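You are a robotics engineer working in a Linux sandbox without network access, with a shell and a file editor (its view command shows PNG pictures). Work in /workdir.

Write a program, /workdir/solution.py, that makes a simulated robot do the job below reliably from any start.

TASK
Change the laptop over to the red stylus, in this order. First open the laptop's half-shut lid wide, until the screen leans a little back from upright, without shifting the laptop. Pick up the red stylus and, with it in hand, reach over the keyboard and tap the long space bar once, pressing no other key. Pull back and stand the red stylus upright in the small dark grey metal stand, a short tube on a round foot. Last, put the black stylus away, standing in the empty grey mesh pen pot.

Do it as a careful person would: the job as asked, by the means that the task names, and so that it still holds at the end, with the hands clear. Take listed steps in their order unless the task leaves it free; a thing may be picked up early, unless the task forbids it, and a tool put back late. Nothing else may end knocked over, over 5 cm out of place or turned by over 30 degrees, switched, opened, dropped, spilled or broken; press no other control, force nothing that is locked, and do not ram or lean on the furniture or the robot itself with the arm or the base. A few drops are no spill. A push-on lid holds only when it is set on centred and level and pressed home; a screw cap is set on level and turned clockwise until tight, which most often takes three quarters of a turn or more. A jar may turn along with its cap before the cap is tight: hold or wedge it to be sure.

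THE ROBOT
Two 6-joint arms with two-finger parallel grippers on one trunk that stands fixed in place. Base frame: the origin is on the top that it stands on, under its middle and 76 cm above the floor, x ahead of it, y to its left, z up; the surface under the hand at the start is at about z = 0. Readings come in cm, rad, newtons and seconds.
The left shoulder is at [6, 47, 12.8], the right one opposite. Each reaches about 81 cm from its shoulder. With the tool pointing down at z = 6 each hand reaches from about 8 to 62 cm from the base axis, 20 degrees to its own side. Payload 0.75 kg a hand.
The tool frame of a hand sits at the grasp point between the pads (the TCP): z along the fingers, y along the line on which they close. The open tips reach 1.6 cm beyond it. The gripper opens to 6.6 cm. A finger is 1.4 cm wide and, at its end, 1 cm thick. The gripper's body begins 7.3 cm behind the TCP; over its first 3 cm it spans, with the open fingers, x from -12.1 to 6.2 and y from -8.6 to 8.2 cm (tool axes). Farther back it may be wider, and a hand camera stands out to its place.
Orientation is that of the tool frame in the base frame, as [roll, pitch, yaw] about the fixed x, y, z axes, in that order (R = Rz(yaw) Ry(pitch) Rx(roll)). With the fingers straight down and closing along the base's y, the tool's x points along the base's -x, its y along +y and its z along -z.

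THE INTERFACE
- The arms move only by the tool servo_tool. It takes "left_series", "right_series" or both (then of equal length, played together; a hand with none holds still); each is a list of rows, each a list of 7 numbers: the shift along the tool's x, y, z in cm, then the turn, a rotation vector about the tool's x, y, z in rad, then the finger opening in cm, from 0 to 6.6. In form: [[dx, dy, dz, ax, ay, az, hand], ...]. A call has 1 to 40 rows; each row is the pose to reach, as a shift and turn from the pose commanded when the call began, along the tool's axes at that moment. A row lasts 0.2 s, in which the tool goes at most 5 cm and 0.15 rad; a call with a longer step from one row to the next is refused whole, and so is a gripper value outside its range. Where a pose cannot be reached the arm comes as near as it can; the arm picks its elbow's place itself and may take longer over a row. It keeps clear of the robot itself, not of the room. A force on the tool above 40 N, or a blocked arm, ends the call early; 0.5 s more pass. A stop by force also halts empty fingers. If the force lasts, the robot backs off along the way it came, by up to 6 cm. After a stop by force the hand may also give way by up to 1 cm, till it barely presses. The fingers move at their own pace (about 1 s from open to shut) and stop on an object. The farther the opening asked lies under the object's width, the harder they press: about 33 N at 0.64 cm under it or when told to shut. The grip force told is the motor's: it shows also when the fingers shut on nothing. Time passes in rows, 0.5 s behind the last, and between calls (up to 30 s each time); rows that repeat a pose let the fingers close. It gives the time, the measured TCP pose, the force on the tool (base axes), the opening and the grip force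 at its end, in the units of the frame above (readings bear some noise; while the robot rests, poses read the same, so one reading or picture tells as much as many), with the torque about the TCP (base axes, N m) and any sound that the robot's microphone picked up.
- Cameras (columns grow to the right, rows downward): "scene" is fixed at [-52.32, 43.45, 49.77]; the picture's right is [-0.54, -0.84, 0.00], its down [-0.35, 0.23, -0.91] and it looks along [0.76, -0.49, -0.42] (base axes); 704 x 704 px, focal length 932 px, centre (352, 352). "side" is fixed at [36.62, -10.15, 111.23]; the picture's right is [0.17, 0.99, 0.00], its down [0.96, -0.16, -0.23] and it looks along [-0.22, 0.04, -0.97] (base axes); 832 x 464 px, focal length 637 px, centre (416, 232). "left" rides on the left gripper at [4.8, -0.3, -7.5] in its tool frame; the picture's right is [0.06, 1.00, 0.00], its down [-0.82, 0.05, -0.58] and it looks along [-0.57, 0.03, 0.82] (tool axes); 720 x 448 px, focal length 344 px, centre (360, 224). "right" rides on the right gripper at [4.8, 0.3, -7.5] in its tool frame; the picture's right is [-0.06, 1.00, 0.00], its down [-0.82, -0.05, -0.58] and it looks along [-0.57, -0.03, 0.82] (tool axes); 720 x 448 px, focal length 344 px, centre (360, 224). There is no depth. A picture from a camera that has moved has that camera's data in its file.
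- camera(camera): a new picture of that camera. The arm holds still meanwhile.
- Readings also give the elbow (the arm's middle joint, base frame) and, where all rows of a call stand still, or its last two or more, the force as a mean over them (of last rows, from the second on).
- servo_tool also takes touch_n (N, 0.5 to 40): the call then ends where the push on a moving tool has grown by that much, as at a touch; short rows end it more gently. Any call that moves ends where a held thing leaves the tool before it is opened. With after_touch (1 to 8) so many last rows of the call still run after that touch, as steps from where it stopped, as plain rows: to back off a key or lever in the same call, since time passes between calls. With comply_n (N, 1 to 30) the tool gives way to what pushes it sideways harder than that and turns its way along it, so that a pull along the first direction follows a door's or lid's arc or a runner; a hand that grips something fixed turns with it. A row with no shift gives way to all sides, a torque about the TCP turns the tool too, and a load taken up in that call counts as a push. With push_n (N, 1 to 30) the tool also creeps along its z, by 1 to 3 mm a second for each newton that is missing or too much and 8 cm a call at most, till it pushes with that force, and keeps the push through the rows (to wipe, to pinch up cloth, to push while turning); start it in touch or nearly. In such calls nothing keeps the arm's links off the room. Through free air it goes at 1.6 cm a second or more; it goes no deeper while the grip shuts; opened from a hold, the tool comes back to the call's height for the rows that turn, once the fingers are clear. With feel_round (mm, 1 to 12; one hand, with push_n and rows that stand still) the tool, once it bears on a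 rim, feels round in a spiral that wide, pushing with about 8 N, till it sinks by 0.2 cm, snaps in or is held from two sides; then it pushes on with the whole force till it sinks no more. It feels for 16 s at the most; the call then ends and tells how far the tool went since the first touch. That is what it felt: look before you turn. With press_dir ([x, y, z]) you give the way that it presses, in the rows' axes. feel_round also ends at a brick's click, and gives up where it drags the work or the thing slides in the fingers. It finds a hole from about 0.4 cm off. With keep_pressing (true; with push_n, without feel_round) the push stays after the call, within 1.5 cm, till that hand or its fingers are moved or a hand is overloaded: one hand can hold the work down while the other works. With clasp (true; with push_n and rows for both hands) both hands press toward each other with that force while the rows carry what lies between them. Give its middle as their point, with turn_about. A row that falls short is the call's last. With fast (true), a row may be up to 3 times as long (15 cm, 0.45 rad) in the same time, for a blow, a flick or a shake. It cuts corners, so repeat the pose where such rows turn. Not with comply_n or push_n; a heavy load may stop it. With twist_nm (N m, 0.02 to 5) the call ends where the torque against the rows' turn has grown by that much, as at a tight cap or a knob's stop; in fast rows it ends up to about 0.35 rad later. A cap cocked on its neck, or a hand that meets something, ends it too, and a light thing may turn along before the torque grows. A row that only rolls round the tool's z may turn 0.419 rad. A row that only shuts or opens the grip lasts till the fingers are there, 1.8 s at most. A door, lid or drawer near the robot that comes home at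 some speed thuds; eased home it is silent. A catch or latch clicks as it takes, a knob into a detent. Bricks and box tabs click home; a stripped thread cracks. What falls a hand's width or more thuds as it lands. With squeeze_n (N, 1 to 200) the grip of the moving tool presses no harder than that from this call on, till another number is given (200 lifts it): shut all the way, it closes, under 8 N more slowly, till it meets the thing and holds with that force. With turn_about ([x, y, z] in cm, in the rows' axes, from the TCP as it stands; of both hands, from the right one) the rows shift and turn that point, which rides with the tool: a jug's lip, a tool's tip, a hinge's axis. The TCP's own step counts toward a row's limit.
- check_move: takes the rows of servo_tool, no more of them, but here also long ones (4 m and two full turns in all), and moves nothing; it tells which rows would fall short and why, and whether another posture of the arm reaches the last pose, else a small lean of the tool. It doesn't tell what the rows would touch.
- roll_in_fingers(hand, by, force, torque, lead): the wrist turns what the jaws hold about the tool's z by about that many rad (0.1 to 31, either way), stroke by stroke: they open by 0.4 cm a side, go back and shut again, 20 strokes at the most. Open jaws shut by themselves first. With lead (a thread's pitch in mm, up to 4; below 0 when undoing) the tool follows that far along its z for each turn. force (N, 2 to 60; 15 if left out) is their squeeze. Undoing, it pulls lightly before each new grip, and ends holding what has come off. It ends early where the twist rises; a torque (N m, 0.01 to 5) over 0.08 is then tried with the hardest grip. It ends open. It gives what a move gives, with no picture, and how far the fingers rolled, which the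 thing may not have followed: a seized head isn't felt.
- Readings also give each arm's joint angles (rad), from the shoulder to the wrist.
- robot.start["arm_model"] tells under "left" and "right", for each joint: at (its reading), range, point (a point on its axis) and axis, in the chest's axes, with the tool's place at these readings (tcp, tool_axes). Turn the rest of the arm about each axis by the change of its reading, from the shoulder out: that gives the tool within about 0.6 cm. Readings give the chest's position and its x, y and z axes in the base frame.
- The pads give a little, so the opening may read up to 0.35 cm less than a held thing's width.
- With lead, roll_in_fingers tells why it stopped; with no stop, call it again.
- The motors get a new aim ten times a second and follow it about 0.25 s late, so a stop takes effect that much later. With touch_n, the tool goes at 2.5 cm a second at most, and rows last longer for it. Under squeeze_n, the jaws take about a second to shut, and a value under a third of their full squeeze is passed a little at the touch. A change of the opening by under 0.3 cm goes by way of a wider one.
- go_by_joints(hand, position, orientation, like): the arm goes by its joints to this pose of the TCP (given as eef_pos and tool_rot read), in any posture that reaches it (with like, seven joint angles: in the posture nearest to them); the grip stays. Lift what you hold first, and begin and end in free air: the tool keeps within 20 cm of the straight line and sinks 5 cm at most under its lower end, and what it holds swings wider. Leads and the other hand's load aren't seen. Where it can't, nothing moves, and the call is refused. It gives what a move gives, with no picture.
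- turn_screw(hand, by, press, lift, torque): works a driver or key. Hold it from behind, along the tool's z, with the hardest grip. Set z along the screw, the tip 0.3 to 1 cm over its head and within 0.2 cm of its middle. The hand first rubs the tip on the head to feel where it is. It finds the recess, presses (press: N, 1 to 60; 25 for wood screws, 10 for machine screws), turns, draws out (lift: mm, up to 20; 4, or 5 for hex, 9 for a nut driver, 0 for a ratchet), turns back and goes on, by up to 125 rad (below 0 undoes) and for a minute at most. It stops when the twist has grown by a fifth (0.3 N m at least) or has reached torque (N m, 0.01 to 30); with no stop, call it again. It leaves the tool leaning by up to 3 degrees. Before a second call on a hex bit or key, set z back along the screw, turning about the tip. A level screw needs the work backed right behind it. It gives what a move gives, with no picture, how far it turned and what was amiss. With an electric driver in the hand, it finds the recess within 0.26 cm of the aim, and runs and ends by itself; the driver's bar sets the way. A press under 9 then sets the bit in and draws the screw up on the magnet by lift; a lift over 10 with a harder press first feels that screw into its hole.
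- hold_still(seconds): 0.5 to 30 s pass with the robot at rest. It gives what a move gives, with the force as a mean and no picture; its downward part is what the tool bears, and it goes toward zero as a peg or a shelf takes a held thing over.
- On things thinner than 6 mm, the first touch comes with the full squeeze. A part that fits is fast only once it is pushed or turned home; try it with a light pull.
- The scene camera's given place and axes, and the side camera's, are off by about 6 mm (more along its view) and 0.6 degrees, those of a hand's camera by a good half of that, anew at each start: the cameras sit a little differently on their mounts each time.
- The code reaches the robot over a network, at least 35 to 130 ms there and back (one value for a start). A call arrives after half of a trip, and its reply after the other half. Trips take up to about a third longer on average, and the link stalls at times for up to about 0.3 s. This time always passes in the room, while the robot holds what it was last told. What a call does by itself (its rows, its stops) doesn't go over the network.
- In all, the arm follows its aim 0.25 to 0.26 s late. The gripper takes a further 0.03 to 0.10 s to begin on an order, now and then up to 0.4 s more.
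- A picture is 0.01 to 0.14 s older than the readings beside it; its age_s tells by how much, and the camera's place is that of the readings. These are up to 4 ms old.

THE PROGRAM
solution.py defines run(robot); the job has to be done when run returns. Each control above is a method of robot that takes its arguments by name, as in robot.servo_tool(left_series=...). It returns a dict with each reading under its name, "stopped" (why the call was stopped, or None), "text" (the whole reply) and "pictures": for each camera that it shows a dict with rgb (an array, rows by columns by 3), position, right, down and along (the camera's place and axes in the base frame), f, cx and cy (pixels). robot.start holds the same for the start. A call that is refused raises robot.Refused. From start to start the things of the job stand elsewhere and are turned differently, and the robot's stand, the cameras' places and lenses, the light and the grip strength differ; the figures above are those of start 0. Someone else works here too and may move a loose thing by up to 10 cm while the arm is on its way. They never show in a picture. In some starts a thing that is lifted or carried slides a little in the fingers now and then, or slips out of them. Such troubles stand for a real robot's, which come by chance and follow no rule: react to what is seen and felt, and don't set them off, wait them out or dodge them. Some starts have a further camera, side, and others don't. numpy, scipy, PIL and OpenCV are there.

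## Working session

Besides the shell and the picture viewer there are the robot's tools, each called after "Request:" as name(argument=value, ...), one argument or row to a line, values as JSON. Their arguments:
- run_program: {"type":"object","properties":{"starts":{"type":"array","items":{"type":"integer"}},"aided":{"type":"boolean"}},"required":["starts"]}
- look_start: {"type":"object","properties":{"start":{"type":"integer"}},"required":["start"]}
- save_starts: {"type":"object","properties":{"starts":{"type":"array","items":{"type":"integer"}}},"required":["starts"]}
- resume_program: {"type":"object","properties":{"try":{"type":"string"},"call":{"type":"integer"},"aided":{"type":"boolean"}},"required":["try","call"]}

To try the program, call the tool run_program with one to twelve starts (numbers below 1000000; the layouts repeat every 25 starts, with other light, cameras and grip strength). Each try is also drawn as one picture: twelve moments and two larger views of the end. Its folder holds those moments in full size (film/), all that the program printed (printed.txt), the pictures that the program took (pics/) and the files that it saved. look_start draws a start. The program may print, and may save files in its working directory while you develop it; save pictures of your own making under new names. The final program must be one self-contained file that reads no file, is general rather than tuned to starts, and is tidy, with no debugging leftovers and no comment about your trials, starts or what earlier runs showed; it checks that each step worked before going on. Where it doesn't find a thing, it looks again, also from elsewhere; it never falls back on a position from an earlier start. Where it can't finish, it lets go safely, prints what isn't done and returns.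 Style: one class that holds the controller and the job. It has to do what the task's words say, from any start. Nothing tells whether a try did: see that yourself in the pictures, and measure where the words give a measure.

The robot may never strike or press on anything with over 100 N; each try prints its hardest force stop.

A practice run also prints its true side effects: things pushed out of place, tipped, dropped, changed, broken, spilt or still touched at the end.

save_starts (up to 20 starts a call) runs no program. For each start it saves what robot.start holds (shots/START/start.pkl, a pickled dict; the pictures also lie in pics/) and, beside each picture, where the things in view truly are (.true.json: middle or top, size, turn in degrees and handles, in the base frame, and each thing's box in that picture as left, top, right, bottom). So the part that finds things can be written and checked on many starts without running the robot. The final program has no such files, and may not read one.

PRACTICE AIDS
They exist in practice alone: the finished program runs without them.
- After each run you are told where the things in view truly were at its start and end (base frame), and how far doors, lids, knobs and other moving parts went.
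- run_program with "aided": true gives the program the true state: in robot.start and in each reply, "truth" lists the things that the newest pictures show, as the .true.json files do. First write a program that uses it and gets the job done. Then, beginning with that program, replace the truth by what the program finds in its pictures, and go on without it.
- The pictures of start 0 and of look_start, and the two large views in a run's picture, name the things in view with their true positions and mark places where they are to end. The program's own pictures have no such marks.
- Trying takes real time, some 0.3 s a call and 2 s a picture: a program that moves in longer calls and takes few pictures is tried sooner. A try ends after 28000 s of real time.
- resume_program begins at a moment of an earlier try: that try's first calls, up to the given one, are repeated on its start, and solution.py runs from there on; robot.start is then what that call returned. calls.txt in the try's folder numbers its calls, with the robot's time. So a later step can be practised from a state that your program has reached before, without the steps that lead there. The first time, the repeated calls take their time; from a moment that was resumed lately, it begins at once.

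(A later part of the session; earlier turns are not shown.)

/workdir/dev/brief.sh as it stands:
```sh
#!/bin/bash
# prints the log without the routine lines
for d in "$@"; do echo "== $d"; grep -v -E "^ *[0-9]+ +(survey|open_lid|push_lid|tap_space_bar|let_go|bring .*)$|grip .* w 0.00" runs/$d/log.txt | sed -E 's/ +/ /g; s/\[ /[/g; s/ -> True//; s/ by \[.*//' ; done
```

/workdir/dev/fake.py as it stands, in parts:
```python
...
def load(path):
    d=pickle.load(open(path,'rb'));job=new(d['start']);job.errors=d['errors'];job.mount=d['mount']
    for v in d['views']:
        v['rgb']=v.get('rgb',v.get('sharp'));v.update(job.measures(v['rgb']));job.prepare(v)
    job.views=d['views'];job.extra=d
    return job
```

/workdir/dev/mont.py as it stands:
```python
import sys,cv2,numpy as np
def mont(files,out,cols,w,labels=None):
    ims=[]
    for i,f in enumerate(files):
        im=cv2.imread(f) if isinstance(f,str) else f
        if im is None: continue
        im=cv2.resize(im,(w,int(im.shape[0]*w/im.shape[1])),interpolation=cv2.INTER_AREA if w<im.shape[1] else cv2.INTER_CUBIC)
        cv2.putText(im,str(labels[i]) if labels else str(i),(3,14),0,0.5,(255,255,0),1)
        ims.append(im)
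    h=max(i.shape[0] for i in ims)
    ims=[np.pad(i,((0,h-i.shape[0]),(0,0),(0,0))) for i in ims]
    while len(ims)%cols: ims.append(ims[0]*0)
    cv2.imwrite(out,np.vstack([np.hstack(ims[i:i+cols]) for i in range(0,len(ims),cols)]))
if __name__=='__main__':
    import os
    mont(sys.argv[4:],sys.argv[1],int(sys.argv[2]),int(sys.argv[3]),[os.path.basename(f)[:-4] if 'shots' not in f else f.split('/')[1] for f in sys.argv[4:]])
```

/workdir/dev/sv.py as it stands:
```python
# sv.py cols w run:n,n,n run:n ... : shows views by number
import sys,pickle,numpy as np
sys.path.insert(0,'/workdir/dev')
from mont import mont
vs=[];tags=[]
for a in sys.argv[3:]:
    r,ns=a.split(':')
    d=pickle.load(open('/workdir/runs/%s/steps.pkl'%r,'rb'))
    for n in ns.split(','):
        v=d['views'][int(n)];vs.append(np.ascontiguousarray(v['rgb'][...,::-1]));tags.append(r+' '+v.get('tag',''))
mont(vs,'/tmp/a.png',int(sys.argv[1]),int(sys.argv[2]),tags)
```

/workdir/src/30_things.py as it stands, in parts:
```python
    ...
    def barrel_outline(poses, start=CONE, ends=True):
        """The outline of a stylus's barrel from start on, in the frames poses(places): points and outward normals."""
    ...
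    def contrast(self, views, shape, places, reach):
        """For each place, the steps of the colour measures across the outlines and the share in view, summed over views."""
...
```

Request:
run_program(
  starts=[33,36,37,45,47,49,38,51],
)

```text
start 33: the program ran to its end; ended at 313 s after 235 calls; force stops 0; side effects: none; picture: runs/015_start33/film.png
truly, at the start (base frame, cm): laptop lid middle [42.2, 10.2, 7.8], turned to 35.0 degrees (shut 0.0, open 105.0); stylus middle [11.8, -0.8, 0.5], turned 140.0 degrees; space bar middle [39.5, 12.3, 1.1], slid to -0.0 (shut 0.0, open 0.1); stylus stand top [2.7, -11.7, 0.8], turned 113.0 degrees; stylus middle [19.2, 26.4, 0.5], turned 22.0 degrees; pens top [28.9, -14.2, 0.4], turned -81.0 degrees; mug middle [33.0, -46.0, 5.3], turned 115.0 degrees; coaster middle [33.8, -47.6, 0.3], turned -90.0 degrees; fn key middle [38.8, 19.9, 1.1], slid to -0.0 (shut 0.0, open 0.1); left alt key middle [39.0, 18.0, 1.1], slid to -0.0 (shut 0.0, open 0.1); left ctrl key middle [38.6, 22.3, 1.1], slid to -0.0 (shut 0.0, open 0.1); letter z key middle [40.9, 18.7, 1.1], slid to -0.0 (shut 0.0, open 0.1); left shift key middle [40.6, 21.8, 1.1], slid to -0.0 (shut 0.0, open 0.1); trackpad middle [33.5, 9.4, 0.8], slid to -0.0 (shut 0.0, open 0.1); letter x key middle [41.0, 16.8, 1.1], slid to -0.0 (shut 0.0, open 0.1); letter c key middle [41.2, 14.9, 1.1], slid to -0.0 (shut 0.0, open 0.1)
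truly, at the end (base frame, cm): laptop lid middle [54.1, 11.2, 11.7], turned to 103.5 degrees (shut 0.0, open 105.0); stylus middle [2.2, -11.7, 6.9], turned -167.0 degrees; space bar middle [39.5, 12.3, 1.1], slid to -0.0 (shut 0.0, open 0.1); stylus stand top [2.7, -11.7, 0.8], turned 113.0 degrees; stylus middle [29.0, -16.6, 6.4], turned -102.0 degrees; pens top [28.9, -14.2, 0.4], turned -81.0 degrees; mug middle [33.0, -46.0, 5.3], turned 115.0 degrees; charging plug middle [30.0, 52.6, 0.4], turned -180.0 degrees; coaster middle [33.8, -47.6, 0.3], turned -90.0 degrees; teaspoon middle [35.0, -55.5, 0.7], turned -6.0 degrees; charging cord middle [22.3, 58.4, 0.2]; memory card middle [19.2, -36.5, 0.1], turned -20.0 degrees; sticky notes middle [46.0, -52.0, 0.5], turned -76.0 degrees; lid middle [53.0, -76.0, 21.0], turned -90.0 degrees; kitchen timer dial middle [38.0, -73.0, 4.8], turned to 0.0 degrees (shut 0.0, open 355.0); left ctrl key middle [38.6, 22.3, 1.1], slid to -0.0 (shut 0.0, open 0.1)
truly, parts that move: laptop lid turns from 0 (shut) to 105 (open) degrees: 35 at the start, 35 to 103.5 on the way, 103.5 at the end; space bar slides from 0 (shut) to 1 (open) mm: -0 at the start, -0 to -0 on the way, -0 at the end; fn key slides from 0 (shut) to 1 (open) mm: -0 at the start, -0 to -0 on the way, -0 at the end; left alt key slides from 0 (shut) to 1 (open) mm: -0 at the start, -0 to -0 on the way, -0 at the end; left ctrl key slides from 0 (shut) to 1 (open) mm: -0 at the start, -0 to -0 on the way, -0 at the end; letter z key slides from 0 (shut) to 1 (open) mm: -0 at the start, -0 to -0 on the way, -0 at the end; left shift key slides from 0 (shut) to 1 (open) mm: -0 at the start, -0 to -0 on the way, -0 at the end; trackpad slides from 0 (shut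) to 1 (open) mm: -0 at the start, -0 to -0 on the way, -0 at the end
All steps are done.

start 36: the program ran to its end; ended at 328 s after 262 calls; force stops 0; side effects: none; picture: runs/015_start36/film.png
truly, at the start (base frame, cm): laptop lid middle [47.2, 10.2, 7.8], turned to 35.0 degrees (shut 0.0, open 105.0); stylus middle [12.8, -2.0, 0.5], turned -121.0 degrees; space bar middle [44.5, 12.3, 1.1], slid to -0.0 (shut 0.0, open 0.1); stylus stand top [28.9, -21.7, 0.8], turned -21.0 degrees; stylus middle [12.8, 14.6, 0.5], turned 142.0 degrees; pens top [46.8, -21.6, 0.4], turned -55.0 degrees; stylus stand middle [28.9, -21.7, 2.5], turned -21.0 degrees; trackpad middle [38.5, 9.4, 0.8], slid to -0.0 (shut 0.0, open 0.1); computer mouse middle [17.5, -26.0, 1.9], turned 6.0 degrees; pen pot middle [46.8, -21.6, 4.9], turned -55.0 degrees; left alt key middle [44.0, 18.0, 1.1], slid to -0.0 (shut 0.0, open 0.1); fn key middle [43.8, 19.9, 1.1], slid to -0.0 (shut 0.0, open 0.1); left ctrl key middle [43.6, 22.3, 1.1], slid to -0.0 (shut 0.0, open 0.1); letter x key middle [46.0, 16.8, 1.1], slid to -0.0 (shut 0.0, open 0.1); letter c key middle [46.2, 14.9, 1.1], slid to -0.0 (shut 0.0, open 0.1); right arrow key middle [45.3, -2.9, 1.1], slid to -0.0 (shut 0.0, open 0.1)
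truly, at the end (base frame, cm): laptop lid middle [59.3, 11.2, 11.6], turned to 104.4 degrees (shut 0.0, open 105.0); stylus middle [29.2, -22.0, 6.9], turned -74.0 degrees; space bar middle [44.5, 12.3, 1.1], slid to -0.0 (shut 0.0, open 0.1); stylus stand top [28.9, -21.7, 0.8], turned -21.0 degrees; stylus middle [47.4, -20.3, 6.1], turned 65.0 degrees; pens top [46.8, -21.6, 0.4], turned -55.0 degrees; mug middle [38.0, -46.0, 5.3], turned 115.0 degrees; charging plug middle [35.0, 52.6, 0.4], turned -180.0 degrees; coaster middle [38.8, -47.6, 0.3], turned -90.0 degrees; charging cord middle [27.3, 58.4, 0.2]; memory card middle [24.2, -36.5, 0.1], turned -20.0 degrees; teaspoon middle [40.0, -55.5, 0.7], turned -6.0 degrees; sticky notes middle [51.0, -52.0, 0.5], turned -76.0 degrees; computer mouse middle [17.5, -26.0, 1.9], turned 6.0 degrees; stylus stand middle [28.9, -21.7, 2.5], turned -21.0 degrees; notebook middle [23.0, -70.0, 0.7], turned -98.0 degrees
truly, parts that move: laptop lid turns from 0 (shut) to 105 (open) degrees: 35 at the start, 35 to 104.4 on the way, 104.4 at the end; space bar slides from 0 (shut) to 1 (open) mm: -0 at the start, -0 to -0 on the way, -0 at the end; trackpad slides from 0 (shut) to 1 (open) mm: -0 at the start, -0 to -0 on the way, -0 at the end; left alt key slides from 0 (shut) to 1 (open) mm: -0 at the start, -0 to -0 on the way, -0 at the end; fn key slides from 0 (shut) to 1 (open) mm: -0 at the start, -0 to -0 on the way, -0 at the end; left ctrl key slides from 0 (shut) to 1 (open) mm: -0 at the start, -0 to -0 on the way, -0 at the end; letter x key slides from 0 (shut) to 1 (open) mm: -0 at the start, -0 to -0 on the way, -0 at the end; letter c key slides from 0 (shut) to 1 (open) mm: -0 at the start, -0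 to -0 on the way, -0 at the end
All steps are done.

start 37: the program ran to its end; ended at 317 s after 247 calls; force stops 0; side effects: none; picture: runs/015_start37/film.png
truly, at the start (base frame, cm): laptop lid middle [37.2, 10.2, 7.8], turned to 35.0 degrees (shut 0.0, open 105.0); stylus middle [14.4, -3.4, 0.5], turned 30.0 degrees; space bar middle [34.5, 12.3, 1.1], slid to -0.0 (shut 0.0, open 0.1); stylus stand top [21.7, -11.5, 0.8], turned -16.0 degrees; stylus middle [4.3, 27.6, 0.5], turned 94.0 degrees; pens top [21.2, -29.0, 0.4], turned 122.0 degrees; mug middle [28.0, -46.0, 5.3], turned 115.0 degrees; coaster middle [28.8, -47.6, 0.3], turned -90.0 degrees; trackpad middle [28.5, 9.4, 0.8], slid to -0.0 (shut 0.0, open 0.1); left alt key middle [34.0, 18.0, 1.1], slid to -0.0 (shut 0.0, open 0.1); teaspoon middle [30.0, -55.5, 0.7], turned -6.0 degrees; letter v key middle [36.4, 13.0, 1.1], slid to -0.0 (shut 0.0, open 0.1); letter c key middle [36.2, 14.9, 1.1], slid to -0.0 (shut 0.0, open 0.1); letter b key middle [36.5, 11.1, 1.1], slid to -0.0 (shut 0.0, open 0.1); letter x key middle [36.0, 16.8, 1.1], slid to -0.0 (shut 0.0, open 0.1); fn key middle [33.8, 19.9, 1.1], slid to -0.0 (shut 0.0, open 0.1)
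truly, at the end (base frame, cm): laptop lid middle [49.1, 11.2, 11.7], turned to 103.6 degrees (shut 0.0, open 105.0); stylus middle [22.0, -11.5, 6.9], turned 51.0 degrees; space bar middle [34.5, 12.3, 1.1], slid to -0.0 (shut 0.0, open 0.1); stylus stand top [21.6, -11.6, 0.8], turned -15.0 degrees; stylus middle [23.2, -29.2, 6.3], turned -28.0 degrees; pens top [21.2, -29.0, 0.4], turned 122.0 degrees; mug middle [28.0, -46.0, 5.3], turned 115.0 degrees; coaster middle [28.8, -47.6, 0.3], turned -90.0 degrees; teaspoon middle [30.0, -55.5, 0.7], turned -6.0 degrees; sticky notes middle [41.0, -52.0, 0.5], turned -76.0 degrees; pen pot middle [21.2, -29.0, 4.9], turned 122.0 degrees; lid middle [48.0, -76.0, 21.0], turned -90.0 degrees; memory card middle [14.2, -36.5, 0.1], turned -20.0 degrees; tumbler middle [47.0, -64.0, 4.6], turned -90.0 degrees; kitchen timer dial middle [33.0, -73.0, 4.8], turned to 0.0 degrees (shut 0.0, open 355.0); kitchen timer middle [33.0, -73.0, 1.7], turned -100.0 degrees
truly, parts that move: laptop lid turns from 0 (shut) to 105 (open) degrees: 35 at the start, 35 to 103.6 on the way, 103.6 at the end; space bar slides from 0 (shut) to 1 (open) mm: -0 at the start, -0 to -0 on the way, -0 at the end; trackpad slides from 0 (shut) to 1 (open) mm: -0 at the start, -0 to -0 on the way, -0 at the end; left alt key slides from 0 (shut) to 1 (open) mm: -0 at the start, -0 to -0 on the way, -0 at the end; letter v key slides from 0 (shut) to 1 (open) mm: -0 at the start, -0 to -0 on the way, -0 at the end; letter c key slides from 0 (shut) to 1 (open) mm: -0 at the start, -0 to -0 on the way, -0 at the end; letter b key slides from 0 (shut) to 1 (open) mm: -0 at the start, -0 to -0 on the way, -0 at the end; letter x key slides from 0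 (shut) to 1 (open) mm: -0 at the start, -0 to -0 on the way, -0 at the end
Trying to stand the red stylus in the stand: the red stylus didn't go into the stand.
All steps are done.

start 45: the program ran to its end; ended at 1498 s after 1503 calls; force stops 0; side effects: none; picture: runs/015_start45/film.png
truly, at the start (base frame, cm): laptop lid middle [52.2, 10.2, 7.8], turned to 35.0 degrees (shut 0.0, open 105.0); stylus middle [13.8, 2.7, 0.5], turned -107.0 degrees; space bar middle [49.5, 12.3, 1.1], slid to -0.0 (shut 0.0, open 0.1); stylus stand top [31.0, -11.2, 0.8], turned -69.0 degrees; stylus middle [18.7, 18.1, 0.5], turned -78.0 degrees; pens top [54.2, -25.7, 0.4], turned -56.0 degrees; stylus stand middle [31.0, -11.2, 2.5], turned -69.0 degrees; computer mouse middle [22.5, -26.0, 1.9], turned 6.0 degrees; trackpad middle [43.5, 9.4, 0.8], slid to -0.0 (shut 0.0, open 0.1); left alt key middle [49.0, 18.0, 1.1], slid to -0.0 (shut 0.0, open 0.1); fn key middle [48.8, 19.9, 1.1], slid to -0.0 (shut 0.0, open 0.1); right arrow key middle [50.3, -2.9, 1.1], slid to -0.0 (shut 0.0, open 0.1); right alt key middle [50.0, 6.6, 1.1], slid to -0.0 (shut 0.0, open 0.1); left ctrl key middle [48.6, 22.3, 1.1], slid to -0.0 (shut 0.0, open 0.1); down arrow key middle [50.2, -1.0, 1.1], slid to -0.0 (shut 0.0, open 0.1); letter c key middle [51.2, 14.9, 1.1], slid to -0.0 (shut 0.0, open 0.1)
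truly, at the end (base frame, cm): laptop lid middle [64.2, 11.2, 11.7], turned to 104.0 degrees (shut 0.0, open 105.0); stylus middle [31.4, -11.4, 6.9], turned -23.0 degrees; space bar middle [49.5, 12.3, 1.1], slid to -0.0 (shut 0.0, open 0.1); stylus stand top [31.0, -11.2, 0.8], turned -69.0 degrees; stylus middle [54.9, -23.8, 6.2], turned 60.0 degrees; pens top [54.2, -25.7, 0.4], turned -56.0 degrees; mug middle [43.0, -46.0, 5.3], turned 115.0 degrees; memory card middle [29.2, -36.5, 0.1], turned -20.0 degrees; coaster middle [43.7, -47.6, 0.3], turned -90.0 degrees; teaspoon middle [45.0, -55.5, 0.7], turned -6.0 degrees; computer mouse middle [22.5, -26.0, 1.9], turned 6.0 degrees; notebook middle [28.0, -70.0, 0.7], turned -98.0 degrees; sticky notes middle [56.0, -52.0, 0.5], turned -76.0 degrees; kitchen timer dial middle [48.0, -73.0, 4.8], turned to 0.0 degrees (shut 0.0, open 355.0); pen pot middle [54.2, -25.7, 4.9], turned -56.0 degrees; kitchen timer middle [48.0, -73.0, 1.7], turned -100.0 degrees
truly, parts that move: laptop lid turns from 0 (shut) to 105 (open) degrees: 35 at the start, 35 to 104 on the way, 104 at the end; space bar slides from 0 (shut) to 1 (open) mm: -0 at the start, -0 to -0 on the way, -0 at the end; trackpad slides from 0 (shut) to 1 (open) mm: -0 at the start, -0 to -0 on the way, -0 at the end; left alt key slides from 0 (shut) to 1 (open) mm: -0 at the start, -0 to -0 on the way, -0 at the end; fn key slides from 0 (shut) to 1 (open) mm: -0 at the start, -0 to -0 on the way, -0 at the end; right arrow key slides from 0 (shut) to 1 (open) mm: -0 at the start, -0 to -0 on the way, -0 at the end; right alt key slides from 0 (shut) to 1 (open) mm: -0 at the start, -0 to -0 on the way, -0 at the end; left ctrl key slides from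 0 (shut) to 1 (open) mm: -0 at the start, -0 to -0 on the way, -0 at the end
Trying to tap the space bar: the red stylus can't be held in a way that serves.
Trying to tap the space bar: the red stylus can't be held in a way that serves.
Trying to tap the space bar: the red stylus can't be held in a way that serves.
Trying to tap the space bar: the red stylus can't be held in a way that serves.
Trying to tap the space bar: the red stylus can't be held in a way that serves.
All steps are done.

start 47: the program ran to its end; ended at 347 s after 291 calls; force stops 2, the hardest at 55 N; side effects: none; picture: runs/015_start47/film.png
truly, at the start (base frame, cm): laptop lid middle [42.2, 10.2, 7.8], turned to 35.0 degrees (shut 0.0, open 105.0); stylus middle [13.4, 7.8, 0.5], turned 65.0 degrees; space bar middle [39.5, 12.3, 1.1], slid to -0.0 (shut 0.0, open 0.1); stylus stand top [14.7, -8.0, 0.8], turned 119.0 degrees; stylus middle [12.8, 32.8, 0.5], turned 146.0 degrees; pens top [28.2, -28.7, 0.4], turned 88.0 degrees; mug middle [33.0, -46.0, 5.3], turned 115.0 degrees; coaster middle [33.8, -47.6, 0.3], turned -90.0 degrees; fn key middle [38.8, 19.9, 1.1], slid to -0.0 (shut 0.0, open 0.1); left ctrl key middle [38.6, 22.3, 1.1], slid to -0.0 (shut 0.0, open 0.1); left alt key middle [39.0, 18.0, 1.1], slid to -0.0 (shut 0.0, open 0.1); pen pot middle [28.2, -28.7, 4.9], turned 88.0 degrees; left shift key middle [40.6, 21.8, 1.1], slid to -0.0 (shut 0.0, open 0.1); teaspoon middle [35.0, -55.5, 0.7], turned -6.0 degrees; letter z key middle [40.9, 18.7, 1.1], slid to -0.0 (shut 0.0, open 0.1); trackpad middle [33.5, 9.4, 0.8], slid to -0.0 (shut 0.0, open 0.1)
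truly, at the end (base frame, cm): laptop lid middle [54.2, 11.2, 11.7], turned to 103.8 degrees (shut 0.0, open 105.0); stylus middle [15.1, -8.2, 6.9], turned -20.0 degrees; space bar middle [39.5, 12.3, 1.1], slid to -0.0 (shut 0.0, open 0.1); stylus stand top [14.7, -8.0, 0.8], turned 119.0 degrees; stylus middle [30.2, -29.7, 6.3], turned -35.0 degrees; pens top [28.2, -28.7, 0.4], turned 88.0 degrees; mug middle [33.0, -46.0, 5.3], turned 115.0 degrees; coaster middle [33.8, -47.6, 0.3], turned -90.0 degrees; pen pot middle [28.2, -28.7, 4.9], turned 88.0 degrees; teaspoon middle [35.0, -55.5, 0.7], turned -6.0 degrees; charging cord middle [22.3, 58.4, 0.2]; memory card middle [19.2, -36.5, 0.1], turned -20.0 degrees; sticky notes middle [46.0, -52.0, 0.5], turned -76.0 degrees; lid middle [53.0, -76.0, 21.0], turned -90.0 degrees; kitchen timer dial middle [38.0, -73.0, 4.8], turned to 0.0 degrees (shut 0.0, open 355.0); tumbler middle [52.0, -64.0, 4.6], turned -90.0 degrees
truly, parts that move: laptop lid turns from 0 (shut) to 105 (open) degrees: 35 at the start, 35 to 103.8 on the way, 103.8 at the end; space bar slides from 0 (shut) to 1 (open) mm: -0 at the start, -0 to -0 on the way, -0 at the end; fn key slides from 0 (shut) to 1 (open) mm: -0 at the start, -0 to -0 on the way, -0 at the end; left ctrl key slides from 0 (shut) to 1 (open) mm: -0 at the start, -0 to -0 on the way, -0 at the end; left alt key slides from 0 (shut) to 1 (open) mm: -0 at the start, -0 to -0 on the way, -0 at the end; left shift key slides from 0 (shut) to 1 (open) mm: -0 at the start, -0 to -0 on the way, -0 at the end; letter z key slides from 0 (shut) to 1 (open) mm: -0 at the start, -0 to -0 on the way, -0 at the end; trackpad slides from 0 (shut) to 1 (open) mm: -0 at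 the start, -0 to -0 on the way, -0 at the end
Trying to put the black stylus in the pen pot: the fingers missed the black stylus.
Trying to put the black stylus in the pen pot: the fingers missed the black stylus.
All steps are done.

start 49: the program ran to its end; ended at 282 s after 220 calls; force stops 0; side effects: none; picture: runs/015_start49/film.png
truly, at the start (base frame, cm): laptop lid middle [52.2, 10.2, 7.8], turned to 35.0 degrees (shut 0.0, open 105.0); stylus middle [22.2, 6.5, 0.5], turned 180.0 degrees; space bar middle [49.5, 12.3, 1.1], slid to -0.0 (shut 0.0, open 0.1); stylus stand top [18.1, -4.2, 0.8], turned 50.0 degrees; stylus middle [24.7, 26.6, 0.5], turned -42.0 degrees; pens top [48.4, -31.5, 0.4], turned -106.0 degrees; mug middle [43.0, -46.0, 5.3], turned 115.0 degrees; memory card middle [29.2, -36.5, 0.1], turned -20.0 degrees; coaster middle [43.8, -47.6, 0.3], turned -90.0 degrees; trackpad middle [43.5, 9.4, 0.8], slid to -0.0 (shut 0.0, open 0.1); teaspoon middle [45.0, -55.5, 0.7], turned -6.0 degrees; pen pot middle [48.4, -31.5, 4.9], turned -106.0 degrees; left ctrl key middle [48.6, 22.3, 1.1], slid to -0.0 (shut 0.0, open 0.1); fn key middle [48.8, 19.9, 1.1], slid to -0.0 (shut 0.0, open 0.1); left alt key middle [49.0, 18.0, 1.1], slid to -0.0 (shut 0.0, open 0.1); computer mouse middle [22.5, -26.0, 1.9], turned 6.0 degrees
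truly, at the end (base frame, cm): laptop lid middle [64.1, 11.2, 11.7], turned to 103.6 degrees (shut 0.0, open 105.0); stylus middle [18.5, -4.4, 6.9], turned 21.0 degrees; space bar middle [49.5, 12.3, 1.1], slid to -0.0 (shut 0.0, open 0.1); stylus stand top [18.1, -4.2, 0.8], turned 50.0 degrees; stylus middle [50.5, -31.4, 6.2], turned 4.0 degrees; pens top [48.4, -31.5, 0.4], turned -106.0 degrees; mug middle [43.0, -46.0, 5.3], turned 115.0 degrees; memory card middle [29.2, -36.5, 0.1], turned -20.0 degrees; charging plug middle [40.0, 52.6, 0.4], turned -180.0 degrees; charging cord middle [32.3, 58.4, 0.2]; coaster middle [43.8, -47.6, 0.3], turned -90.0 degrees; teaspoon middle [45.0, -55.5, 0.7], turned -6.0 degrees; pen pot middle [48.4, -31.5, 4.9], turned -106.0 degrees; computer mouse middle [22.5, -26.0, 1.9], turned 6.0 degrees; notebook middle [28.0, -70.0, 0.7], turned -98.0 degrees; power bank middle [26.5, 72.0, 1.2], turned -90.0 degrees
truly, parts that move: laptop lid turns from 0 (shut) to 105 (open) degrees: 35 at the start, 35 to 103.6 on the way, 103.6 at the end; space bar slides from 0 (shut) to 1 (open) mm: -0 at the start, -0 to -0 on the way, -0 at the end; trackpad slides from 0 (shut) to 1 (open) mm: -0 at the start, -0 to -0 on the way, -0 at the end; left ctrl key slides from 0 (shut) to 1 (open) mm: -0 at the start, -0 to -0 on the way, -0 at the end; fn key slides from 0 (shut) to 1 (open) mm: -0 at the start, -0 to -0 on the way, -0 at the end; left alt key slides from 0 (shut) to 1 (open) mm: -0 at the start, -0 to -0 on the way, -0 at the end; left shift key slides from 0 (shut) to 1 (open) mm: -0 at the start, -0 to -0 on the way, -0 at the end; letter z key slides from 0 (shut) to 1 (open) mm: -0 at the start, -0 to -0 on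 the way, -0 at the end
All steps are done.

start 38: the program ran to its end; ended at 288 s after 216 calls; force stops 0; side effects: none; picture: runs/015_start38/film.png
truly, at the start (base frame, cm): laptop lid middle [47.2, 10.2, 7.8], turned to 35.0 degrees (shut 0.0, open 105.0); stylus middle [13.2, 11.5, 0.5], turned -158.0 degrees; space bar middle [44.5, 12.3, 1.1], slid to -0.0 (shut 0.0, open 0.1); stylus stand top [9.8, -12.0, 0.8], turned 100.0 degrees; stylus middle [13.1, 29.2, 0.5], turned 28.0 degrees; pens top [34.0, -16.8, 0.4], turned 82.0 degrees; mug middle [38.0, -46.0, 5.3], turned 115.0 degrees; coaster middle [38.8, -47.6, 0.3], turned -90.0 degrees; trackpad middle [38.5, 9.4, 0.8], slid to -0.0 (shut 0.0, open 0.1); memory card middle [24.2, -36.5, 0.1], turned -20.0 degrees; fn key middle [43.8, 19.9, 1.1], slid to -0.0 (shut 0.0, open 0.1); left alt key middle [44.0, 18.0, 1.1], slid to -0.0 (shut 0.0, open 0.1); left ctrl key middle [43.6, 22.3, 1.1], slid to -0.0 (shut 0.0, open 0.1); teaspoon middle [40.0, -55.5, 0.7], turned -6.0 degrees; left shift key middle [45.6, 21.8, 1.1], slid to -0.0 (shut 0.0, open 0.1); letter z key middle [45.9, 18.7, 1.1], slid to -0.0 (shut 0.0, open 0.1)
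truly, at the end (base frame, cm): laptop lid middle [59.2, 11.2, 11.7], turned to 103.9 degrees (shut 0.0, open 105.0); stylus middle [9.5, -12.2, 6.9], turned 160.0 degrees; space bar middle [44.5, 12.3, 1.1], slid to -0.0 (shut 0.0, open 0.1); stylus stand top [9.8, -12.2, 0.8], turned 101.0 degrees; stylus middle [32.7, -17.1, 6.1], turned 159.0 degrees; pens top [34.0, -16.8, 0.4], turned 82.0 degrees; mug middle [38.0, -46.0, 5.3], turned 115.0 degrees; charging plug middle [35.0, 52.6, 0.4], turned -180.0 degrees; coaster middle [38.8, -47.6, 0.3], turned -90.0 degrees; charging cord middle [27.3, 58.4, 0.2]; memory card middle [24.2, -36.5, 0.1], turned -20.0 degrees; teaspoon middle [40.0, -55.5, 0.7], turned -6.0 degrees; sticky notes middle [51.0, -52.0, 0.5], turned -76.0 degrees; computer mouse middle [17.5, -26.0, 1.9], turned 6.0 degrees; notebook middle [23.0, -70.0, 0.7], turned -98.0 degrees; kitchen timer dial middle [43.0, -73.0, 4.8], turned to 0.0 degrees (shut 0.0, open 355.0)
truly, parts that move: laptop lid turns from 0 (shut) to 105 (open) degrees: 35 at the start, 35 to 103.9 on the way, 103.9 at the end; space bar slides from 0 (shut) to 1 (open) mm: -0 at the start, -0 to -0 on the way, -0 at the end; trackpad slides from 0 (shut) to 1 (open) mm: -0 at the start, -0 to -0 on the way, -0 at the end; fn key slides from 0 (shut) to 1 (open) mm: -0 at the start, -0 to -0 on the way, -0 at the end; left alt key slides from 0 (shut) to 1 (open) mm: -0 at the start, -0 to -0 on the way, -0 at the end; left ctrl key slides from 0 (shut) to 1 (open) mm: -0 at the start, -0 to -0 on the way, -0 at the end; left shift key slides from 0 (shut) to 1 (open) mm: -0 at the start, -0 to -0 on the way, -0 at the end; letter z key slides from 0 (shut) to 1 (open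) mm: -0 at the start, -0 to -0 on the way, -0 at the end
Trying to stand the red stylus in the stand: the red stylus didn't go into the stand.
All steps are done.

start 51: the program ran to its end; ended at 263 s after 205 calls; force stops 0; side effects: none; picture: runs/015_start51/film.png
truly, at the start (base frame, cm): laptop lid middle [47.2, 10.2, 7.8], turned to 35.0 degrees (shut 0.0, open 105.0); stylus middle [15.9, 0.5, 0.5], turned -138.0 degrees; space bar middle [44.5, 12.3, 1.1], slid to -0.0 (shut 0.0, open 0.1); stylus stand top [16.7, -14.6, 0.8], turned -138.0 degrees; stylus middle [15.8, 16.8, 0.5], turned -135.0 degrees; pens top [46.1, -13.1, 0.4], turned -97.0 degrees; mug middle [38.0, -46.0, 5.3], turned 115.0 degrees; coaster middle [38.8, -47.6, 0.3], turned -90.0 degrees; memory card middle [24.2, -36.5, 0.1], turned -20.0 degrees; trackpad middle [38.5, 9.4, 0.8], slid to -0.0 (shut 0.0, open 0.1); teaspoon middle [40.0, -55.5, 0.7], turned -6.0 degrees; left alt key middle [44.0, 18.0, 1.1], slid to -0.0 (shut 0.0, open 0.1); fn key middle [43.8, 19.9, 1.1], slid to -0.0 (shut 0.0, open 0.1); left ctrl key middle [43.6, 22.3, 1.1], slid to -0.0 (shut 0.0, open 0.1); right alt key middle [45.0, 6.6, 1.1], slid to -0.0 (shut 0.0, open 0.1); letter c key middle [46.2, 14.9, 1.1], slid to -0.0 (shut 0.0, open 0.1)
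truly, at the end (base frame, cm): laptop lid middle [59.2, 11.2, 11.7], turned to 103.8 degrees (shut 0.0, open 105.0); stylus middle [16.9, -14.0, 6.8], turned 64.0 degrees; space bar middle [44.5, 12.3, 1.1], slid to -0.0 (shut 0.0, open 0.1); stylus stand top [16.7, -14.6, 0.8], turned -138.0 degrees; stylus middle [47.4, -11.2, 6.3], turned 58.0 degrees; pens top [46.1, -13.1, 0.4], turned -97.0 degrees; mug middle [38.0, -46.0, 5.3], turned 115.0 degrees; coaster middle [38.8, -47.6, 0.3], turned -90.0 degrees; memory card middle [24.2, -36.5, 0.1], turned -20.0 degrees; teaspoon middle [40.0, -55.5, 0.7], turned -6.0 degrees; sticky notes middle [51.0, -52.0, 0.5], turned -76.0 degrees; computer mouse middle [17.5, -26.0, 1.9], turned 6.0 degrees; notebook middle [23.0, -70.0, 0.7], turned -98.0 degrees; kitchen timer dial middle [43.0, -73.0, 4.8], turned to 0.0 degrees (shut 0.0, open 355.0); lid middle [58.0, -76.0, 21.0], turned -90.0 degrees; kitchen timer middle [43.0, -73.0, 1.7], turned -100.0 degrees
truly, parts that move: laptop lid turns from 0 (shut) to 105 (open) degrees: 35 at the start, 35 to 103.8 on the way, 103.8 at the end; space bar slides from 0 (shut) to 1 (open) mm: -0 at the start, -0 to -0 on the way, -0 at the end; trackpad slides from 0 (shut) to 1 (open) mm: -0 at the start, -0 to -0 on the way, -0 at the end; left alt key slides from 0 (shut) to 1 (open) mm: -0 at the start, -0 to -0 on the way, -0 at the end; fn key slides from 0 (shut) to 1 (open) mm: -0 at the start, -0 to -0 on the way, -0 at the end; left ctrl key slides from 0 (shut) to 1 (open) mm: -0 at the start, -0 to -0 on the way, -0 at the end; right alt key slides from 0 (shut) to 1 (open) mm: -0 at the start, -0 to -0 on the way, -0 at the end; letter c key slides from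 0 (shut) to 1 (open) mm: -0 at the start, -0 to -0 on the way, -0 at the end
All steps are done.
```

```bash
cd /workdir && dev/brief.sh 015_start37 015_start38 | awk '/^==/{p=0;print} /stow red/{p=1} /stow black/{p=0} p' | cut -c1-140; dev/brief.sh 015_start45 | sed -n 1,45p | cut -c1-140;  dev/brief.sh 015_start47 | awk '/stow black/{p=1} p' | head -40 | cut -c1-200
```

```text
== 015_start37
 186 stow red stand stand_ways
 188 approach . -> line_up 0.82/0.82 left 30
 190 measure_held v26 [-0.12 -0.03 0.06 -0.49 0.43] q0.46
 190 find stand v26 [21.46 -11.57] [21.42 -11.7 ] [0.68, 0.68]
 190 find stand v26 [21.42 -11.7 ] [21.42 -11.69] [0.68, 0.68]
 196 measure_held v27 [-0.13 -0.01 0.07 0.35 0.11] q0.46
 196 find stand v27 [21.42 -11.69] [21.45 -11.47] [0.59, 0.59]
 196 find stand v26,27 [21.45 -11.47] [21.42 -11.56] [0.61, 0.6]
 203 !! stow RuntimeError("the red stylus didn't go into the stand")
 205 stow red stand stand_ways
 206 approach . -> line_up 0.77/0.82 left 24
 208 measure_held v28 [0.11 0.02 -0.05 -2.61 0.28] q0.48
 208 find stand v28 [21.42 -11.56] [21.32 -11.81] [0.69, 0.68]
 208 find stand v28 [21.32 -11.81] [21.33 -11.81] [0.68, 0.68]
 214 measure_held v29 [-0.03 -0.01 0.01 -0.06 0.07] q0.48
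 214 find stand v29 [21.33 -11.81] [21.39 -11.62] [0.54, 0.53]
 214 find stand v28,29 [21.39 -11.62] [21.35 -11.75] [0.59, 0.59]
 230 stands_in red stand v30 0.6836601297060648
== 015_start38
 190 stow red stand stand_ways
 192 approach . -> line_up 0.82/0.82 left 24
 193 measure_held v26 [0.01 -0.02 0. -0.03 -0.21] q0.52
 193 find stand v26 [10.09 -11.92] [10.1 -12.05] [0.66, 0.66]
 193 find stand v26 [10.1 -12.05] [10.1 -12.05] [0.66, 0.66]
 200 measure_held v27 [0.02 -0. -0.02 -0.01 0.04] q0.56
 200 find stand v27 [10.1 -12.05] [10.11 -11.87] [0.59, 0.59]
 200 find stand v26,27 [10.11 -11.87] [10.12 -12. ] [0.59, 0.59]
 206 !! stow RuntimeError("the red stylus didn't go into the stand")
 208 stow red stand stand_ways
 210 approach . -> line_up 0.70/0.82 left 46
 211 measure_held v28 [-0.03 0.01 0.01 -0.37 0.12] q0.57
 211 find stand v28 [10.12 -12. ] [9.99 -12.15] [0.65, 0.64]
 211 find stand v28 [9.99 -12.15] [9.99 -12.15] [0.64, 0.64]
 218 measure_held v29 [0.05 -0. -0.04 -0.13 0.07] q0.57
 218 find stand v29 [9.99 -12.15] [10.1 -12.09] [0.62, 0.62]
 218 find stand v28,29 [10.1 -12.09] [10.04 -12.13] [0.63, 0.63]
 233 stands_in red stand v30 0.6133986910184225
== 015_start45
 80 calibrate -> 0.0008
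 80 find laptop v0,1,2,3 [49.98 10.2 5.5 ] [0.4]
 80 find red v0,1,2,3 [13.54 2.77 73.05] [0.8]
 80 find black v0,1,2,3 [18.42 18.12 103.25] [0.65]
 80 find stand v0,1,2,3 [31.14 -11.02] [0.49, 0.11]
 80 find pot v0,1,2,3 [54.44 -25.31] [0.72, 0.11]
 80 measure_lid v0,1,2,3 |shade| 34.7 [0.12]
 118 approach . -> push_lid 1.00/1.00 left
 120 grip left . -> w 0.01
 148 measure_lid v19,20 shade 104.3 [0.31]
 148 pick red .
 151 approach . -> pick 0.70/0.70 left tip [6.16 -0. -0.83] dir [0.94 -0. -0.34]
 152 find red v21 [13.54 2.77 1.27] [13.56 2.76 73.05] [0.85, 0.85]
 156 find red v22 [13.56 2.76 1.27] [13.55 2.82 72.97] [0.83, 0.79]
 159 grip left . -> w 0.82
 162 measure_held v23 -> False tip [6.16 -0. -0.83] dir [0.94 -0. -0.34]
 162 lay left .
 169 approach . -> lay 10.52/10.52 left [26. 32. 3.14]
 170 measure_held v24 -> False tip [6.16 -0. -0.83] dir [0.94 -0. -0.34]
 176 pick red .
 182 approach . -> pick 8.82/8.82 left tip [-5.3 0. 4.6] dir [-0.87 0. 0.5 ]
 184 find red v25 [25.97 31.9 -3.14] [25.91 32.02 -180.28] [0.41, 0.41]
 188 find red v26 [25.91 32.02 -3.15] -> False [25.91 32.02 -180.28] [0.29]
 190 search red
 201 find red v27,28 [25.91 32.02 -3.15] [25.95 32.08 -180.06] [0.62, 0.62]
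 201 pick red .
 210 approach . -> pick 8.82/8.82 left tip [-5.3 0. 4.6] dir [-0.87 0. 0.5 ]
 211 find red v29 [25.95 32.08 -3.14] [25.93 32. -180.42] [0.4, 0.4]
 215 find red v30 [25.93 32. -3.15] -> False [25.93 32. -180.42] [0.29]
 217 search red
 228 find red v31,32 [25.93 32. -3.15] [25.94 32.09 -180.24] [0.61, 0.61]
 228 pick red .
 237 approach . -> pick 8.82/8.82 left tip [-5.3 0. 4.6] dir [-0.87 0. 0.5 ]
 238 find red v33 [25.94 32.09 -3.15] [25.88 32.02 -180.22] [0.43]
 241 find red v34 [25.88 32.02 -3.15] -> False [25.88 32.02 -180.22] [0.32]
 243 search red
 255 find red v35,36 [25.88 32.02 -3.15] [25.95 32.09 -180.2 ] [0.6, 0.6]
 255 pick red .
 264 approach . -> pick 8.82/8.82 left tip [-5.3 0. 4.6] dir [-0.87 0. 0.5 ]
 265 find red v37 [25.95 32.09 -3.14] [25.86 32.01 -180.45] [0.39, 0.39]
 268 find red v38 [25.86 32.01 -3.15] -> False [25.86 32.01 -180.45] [0.27]
 270 search red
 282 find red v39,40 [25.86 32.01 -3.15] [25.93 32.07 -180.35] [0.62, 0.62]
 282 pick red .
 206 stow black pot pot_ways
 206 pick black .
 206 check left hand would fall short: row 1 (row 1: the arm would meet the robot's body; short by 0.5 cm and 0.017 rad; no clear p
 209 approach . -> pick 0.55/0.75 left tip [-5.7 0. -0.35] dir [-0.97 0. -0.26]
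 210 find black v29 [13.05 33.28 5.68] [13.12 33.21 325.54] [0.87, 0.62]
 214 find black v30 [13.12 33.21 5.68] [13.11 33.24 325.35] [0.86, 0.86]
 220 note v -> stopped stopped in row 1 (left hand): the force on the tool passed its limit at 54 N (the readings are from after the stop); the commanded pose is now the measured one heard None
 220 grip left . -> w 2.42
 221 !! pick RuntimeError('the fingers missed the black stylus')
 223 search black
 232 find black v31,32 [13.11 33.24 5.68] [13.07 33.24 325.68] [0.42, 0.42]
 232 stow black pot pot_ways
 232 pick black .
 232 check left hand would fall short: row 1 (row 1: the arm would meet the robot's body; short by 2.2 cm and 0.07 rad; no clear po
 235 approach . -> pick 0.55/0.75 left tip [-5.7 0. -0.35] dir [-0.97 0. -0.26]
 236 find black v33 [13.07 33.24 5.68] [13.09 33.17 324.88] [0.88]
 239 find black v34 [13.09 33.17 5.67] [13.08 33.24 324.71] [0.88, 0.88]
 246 note v -> stopped stopped in row 1 (left hand): the force on the tool passed its limit at 55 N (the readings are from after the stop); the commanded pose is now the measured one heard None
 246 grip left . -> w 2.51
 247 !! pick RuntimeError('the fingers missed the black stylus')
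 249 search black
 258 find black v35,36 [13.08 33.24 5.67] [13.01 33.1 324.35] [0.39, 0.39]
 258 stow black pot pot_ways
 258 pick black .
 258 check left hand would fall short: row 1 (row 1: the arm would meet the robot's body; short by 2.7 cm and 0.07 rad; no clear po
 267 approach . -> pick 0.45/0.75 left tip [6.16 -0. -0.83] dir [0.94 -0. -0.34]
 268 find black v37 [13.01 33.1 5.66] [12.99 33.13 324.07] [0.83, 0.83]
 271 find black v38 [12.99 33.13 5.66] [12.85 33.22 324.31] [0.75, 0.67]
 275 grip left . -> w 0.82
 278 measure_held v39 -> False tip [6.16 -0. -0.83] dir [0.94 -0. -0.34]
 278 lay left .
 288 approach . -> lay 5.44/5.44 left [18. 12. 2.09]
 290 measure_held v40 -> False tip [6.16 -0. -0.83] dir [0.94 -0. -0.34]
 297 pick black .
 305 approach . -> pick 3.74/3.74 right tip [-4.68 0. 5.62] dir [-0.77 0. 0.64]
 306 find black v41 [18.07 11.96 2.1 ] [17.73 12.45 120.22] [0.93, 0.93]
 310 find black v42 [17.73 12.45 2.1 ] [17.73 12.39 120.14] [0.94, 0.94]
 316 grip right . -> w 0.82
 318 measure_held v43 [-0.19 0.01 -0.07 0.33 0.14] q0.43
 323 approach . -> line_up -0.20/-0.14 right 311
```

```bash
cd /workdir/dev && python3 sv.py 3 600 015_start45:25,26,27 015_start47:30,31,32 015_start37:27 015_start38:27,29; cat ../runs/015_start47/calls.txt | awk '{ if (length($0)>260) print substr($0,1,260); else print }' | sed -n '/ 21[3-9]\.\| 22[0-2]\./p' | head -20
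```

```text
166 213.7 s hold_still
167 213.8 s camera
168 215.6 s servo_tool
169 216.4 s servo_tool
170 217.2 s servo_tool
171 218.0 s servo_tool
172 218.8 s servo_tool
173 220.1 s servo_tool
174 221.2 s servo_tool
```

View /tmp/a.png

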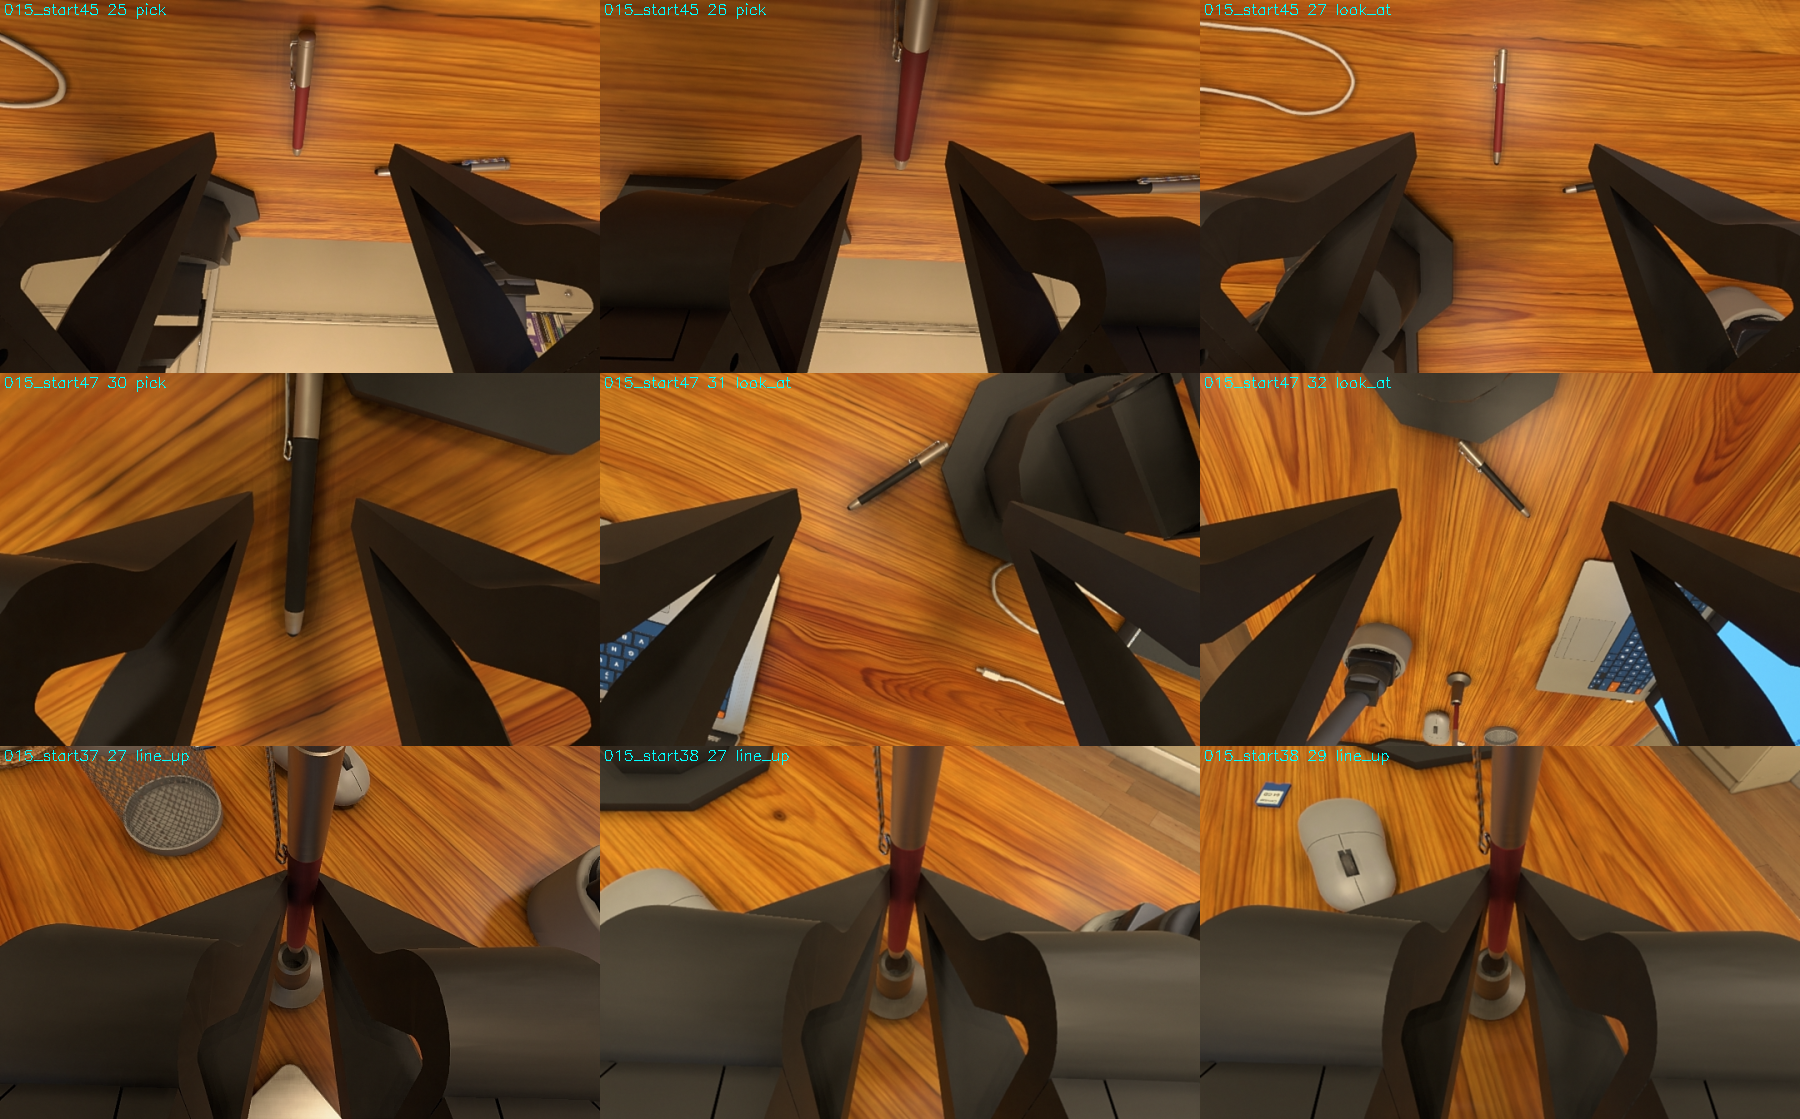

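```bash
cd /workdir/dev && cat > r7.py <<'EOF'
from fake import *
import re
# contrast of each measure on lying styluses in pick views
for r in sys.argv[1:]:
    job=load('../runs/%s/steps.pkl'%r);V=job.views;log=open('../runs/%s/log.txt'%r).read();seen={}
    for n,vs,p in re.findall(r'find (red|black) v([\d,]+) .*?-> \w+ \[(.*?)\]',log):
        p=np.array(p.split(),float)*[1,1,1/57.3];vs=[V[int(i)] for i in vs.split(',')];
        if vs[0] is V[0]: vs=V[:18]
        key=(n,len(vs),round(p[0]));seen[key]=seen.get(key,0)+1
        if seen[key]>2: continue
        out=[]
        for m,e in(('dark',1),('grey',0),('shade',1),('red',1)):
            t,c=job.contrast(vs,[(job.barrel_outline(lying_stylus,ends=e),m)],p[None],0.2);out.append(t[0]/max(c[0],.1))
        if out[0]+out[1]<1.45 or '-a' in r: print(r,n,vs[0]['tag'],len(vs),np.array(out))
EOF
python3 r7.py $(ls ../runs | grep -E "^015")
```

```text
015_start33 red 0 sweep 18 [0.65 0.78 0.25 0.45]
015_start33 black 0 sweep 18 [ 0.62  0.52  0.38 -0.1 ]
015_start36 black 0 sweep 18 [ 0.67  0.67  0.33 -0.11]
015_start36 red 26 pick 1 [0.65 0.67 0.25 0.5 ]
015_start37 red 0 sweep 18 [0.65 0.74 0.3  0.51]
015_start37 black 0 sweep 18 [ 0.66  0.69  0.35 -0.11]
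015_start38 red 0 sweep 18 [0.66 0.74 0.25 0.43]
015_start38 black 0 sweep 18 [ 0.68  0.72  0.3  -0.17]
015_start45 black 0 sweep 18 [ 0.69  0.6   0.34 -0.14]
015_start45 red 25 pick 1 [0.69 0.14 0.38 0.66]
015_start45 red 26 pick 1 [0.5  0.08 0.43 0.67]
015_start45 red 27 look_at 2 [0.71 0.53 0.34 0.56]
015_start45 red 31 look_at 2 [0.7  0.51 0.34 0.55]
015_start47 black 0 sweep 18 [ 0.66  0.7   0.3  -0.17]
015_start47 black 31 look_at 2 [ 0.61  0.23  0.38 -0.12]
015_start47 black 35 look_at 2 [ 0.64  0.15  0.42 -0.11]
015_start49 red 0 sweep 18 [0.64 0.76 0.26 0.45]
015_start49 black 0 sweep 18 [ 0.53  0.38  0.3  -0.09]
015_start51 red 0 sweep 18 [0.63 0.76 0.22 0.41]
015_start51 black 0 sweep 18 [ 0.67  0.55  0.3  -0.14]
```

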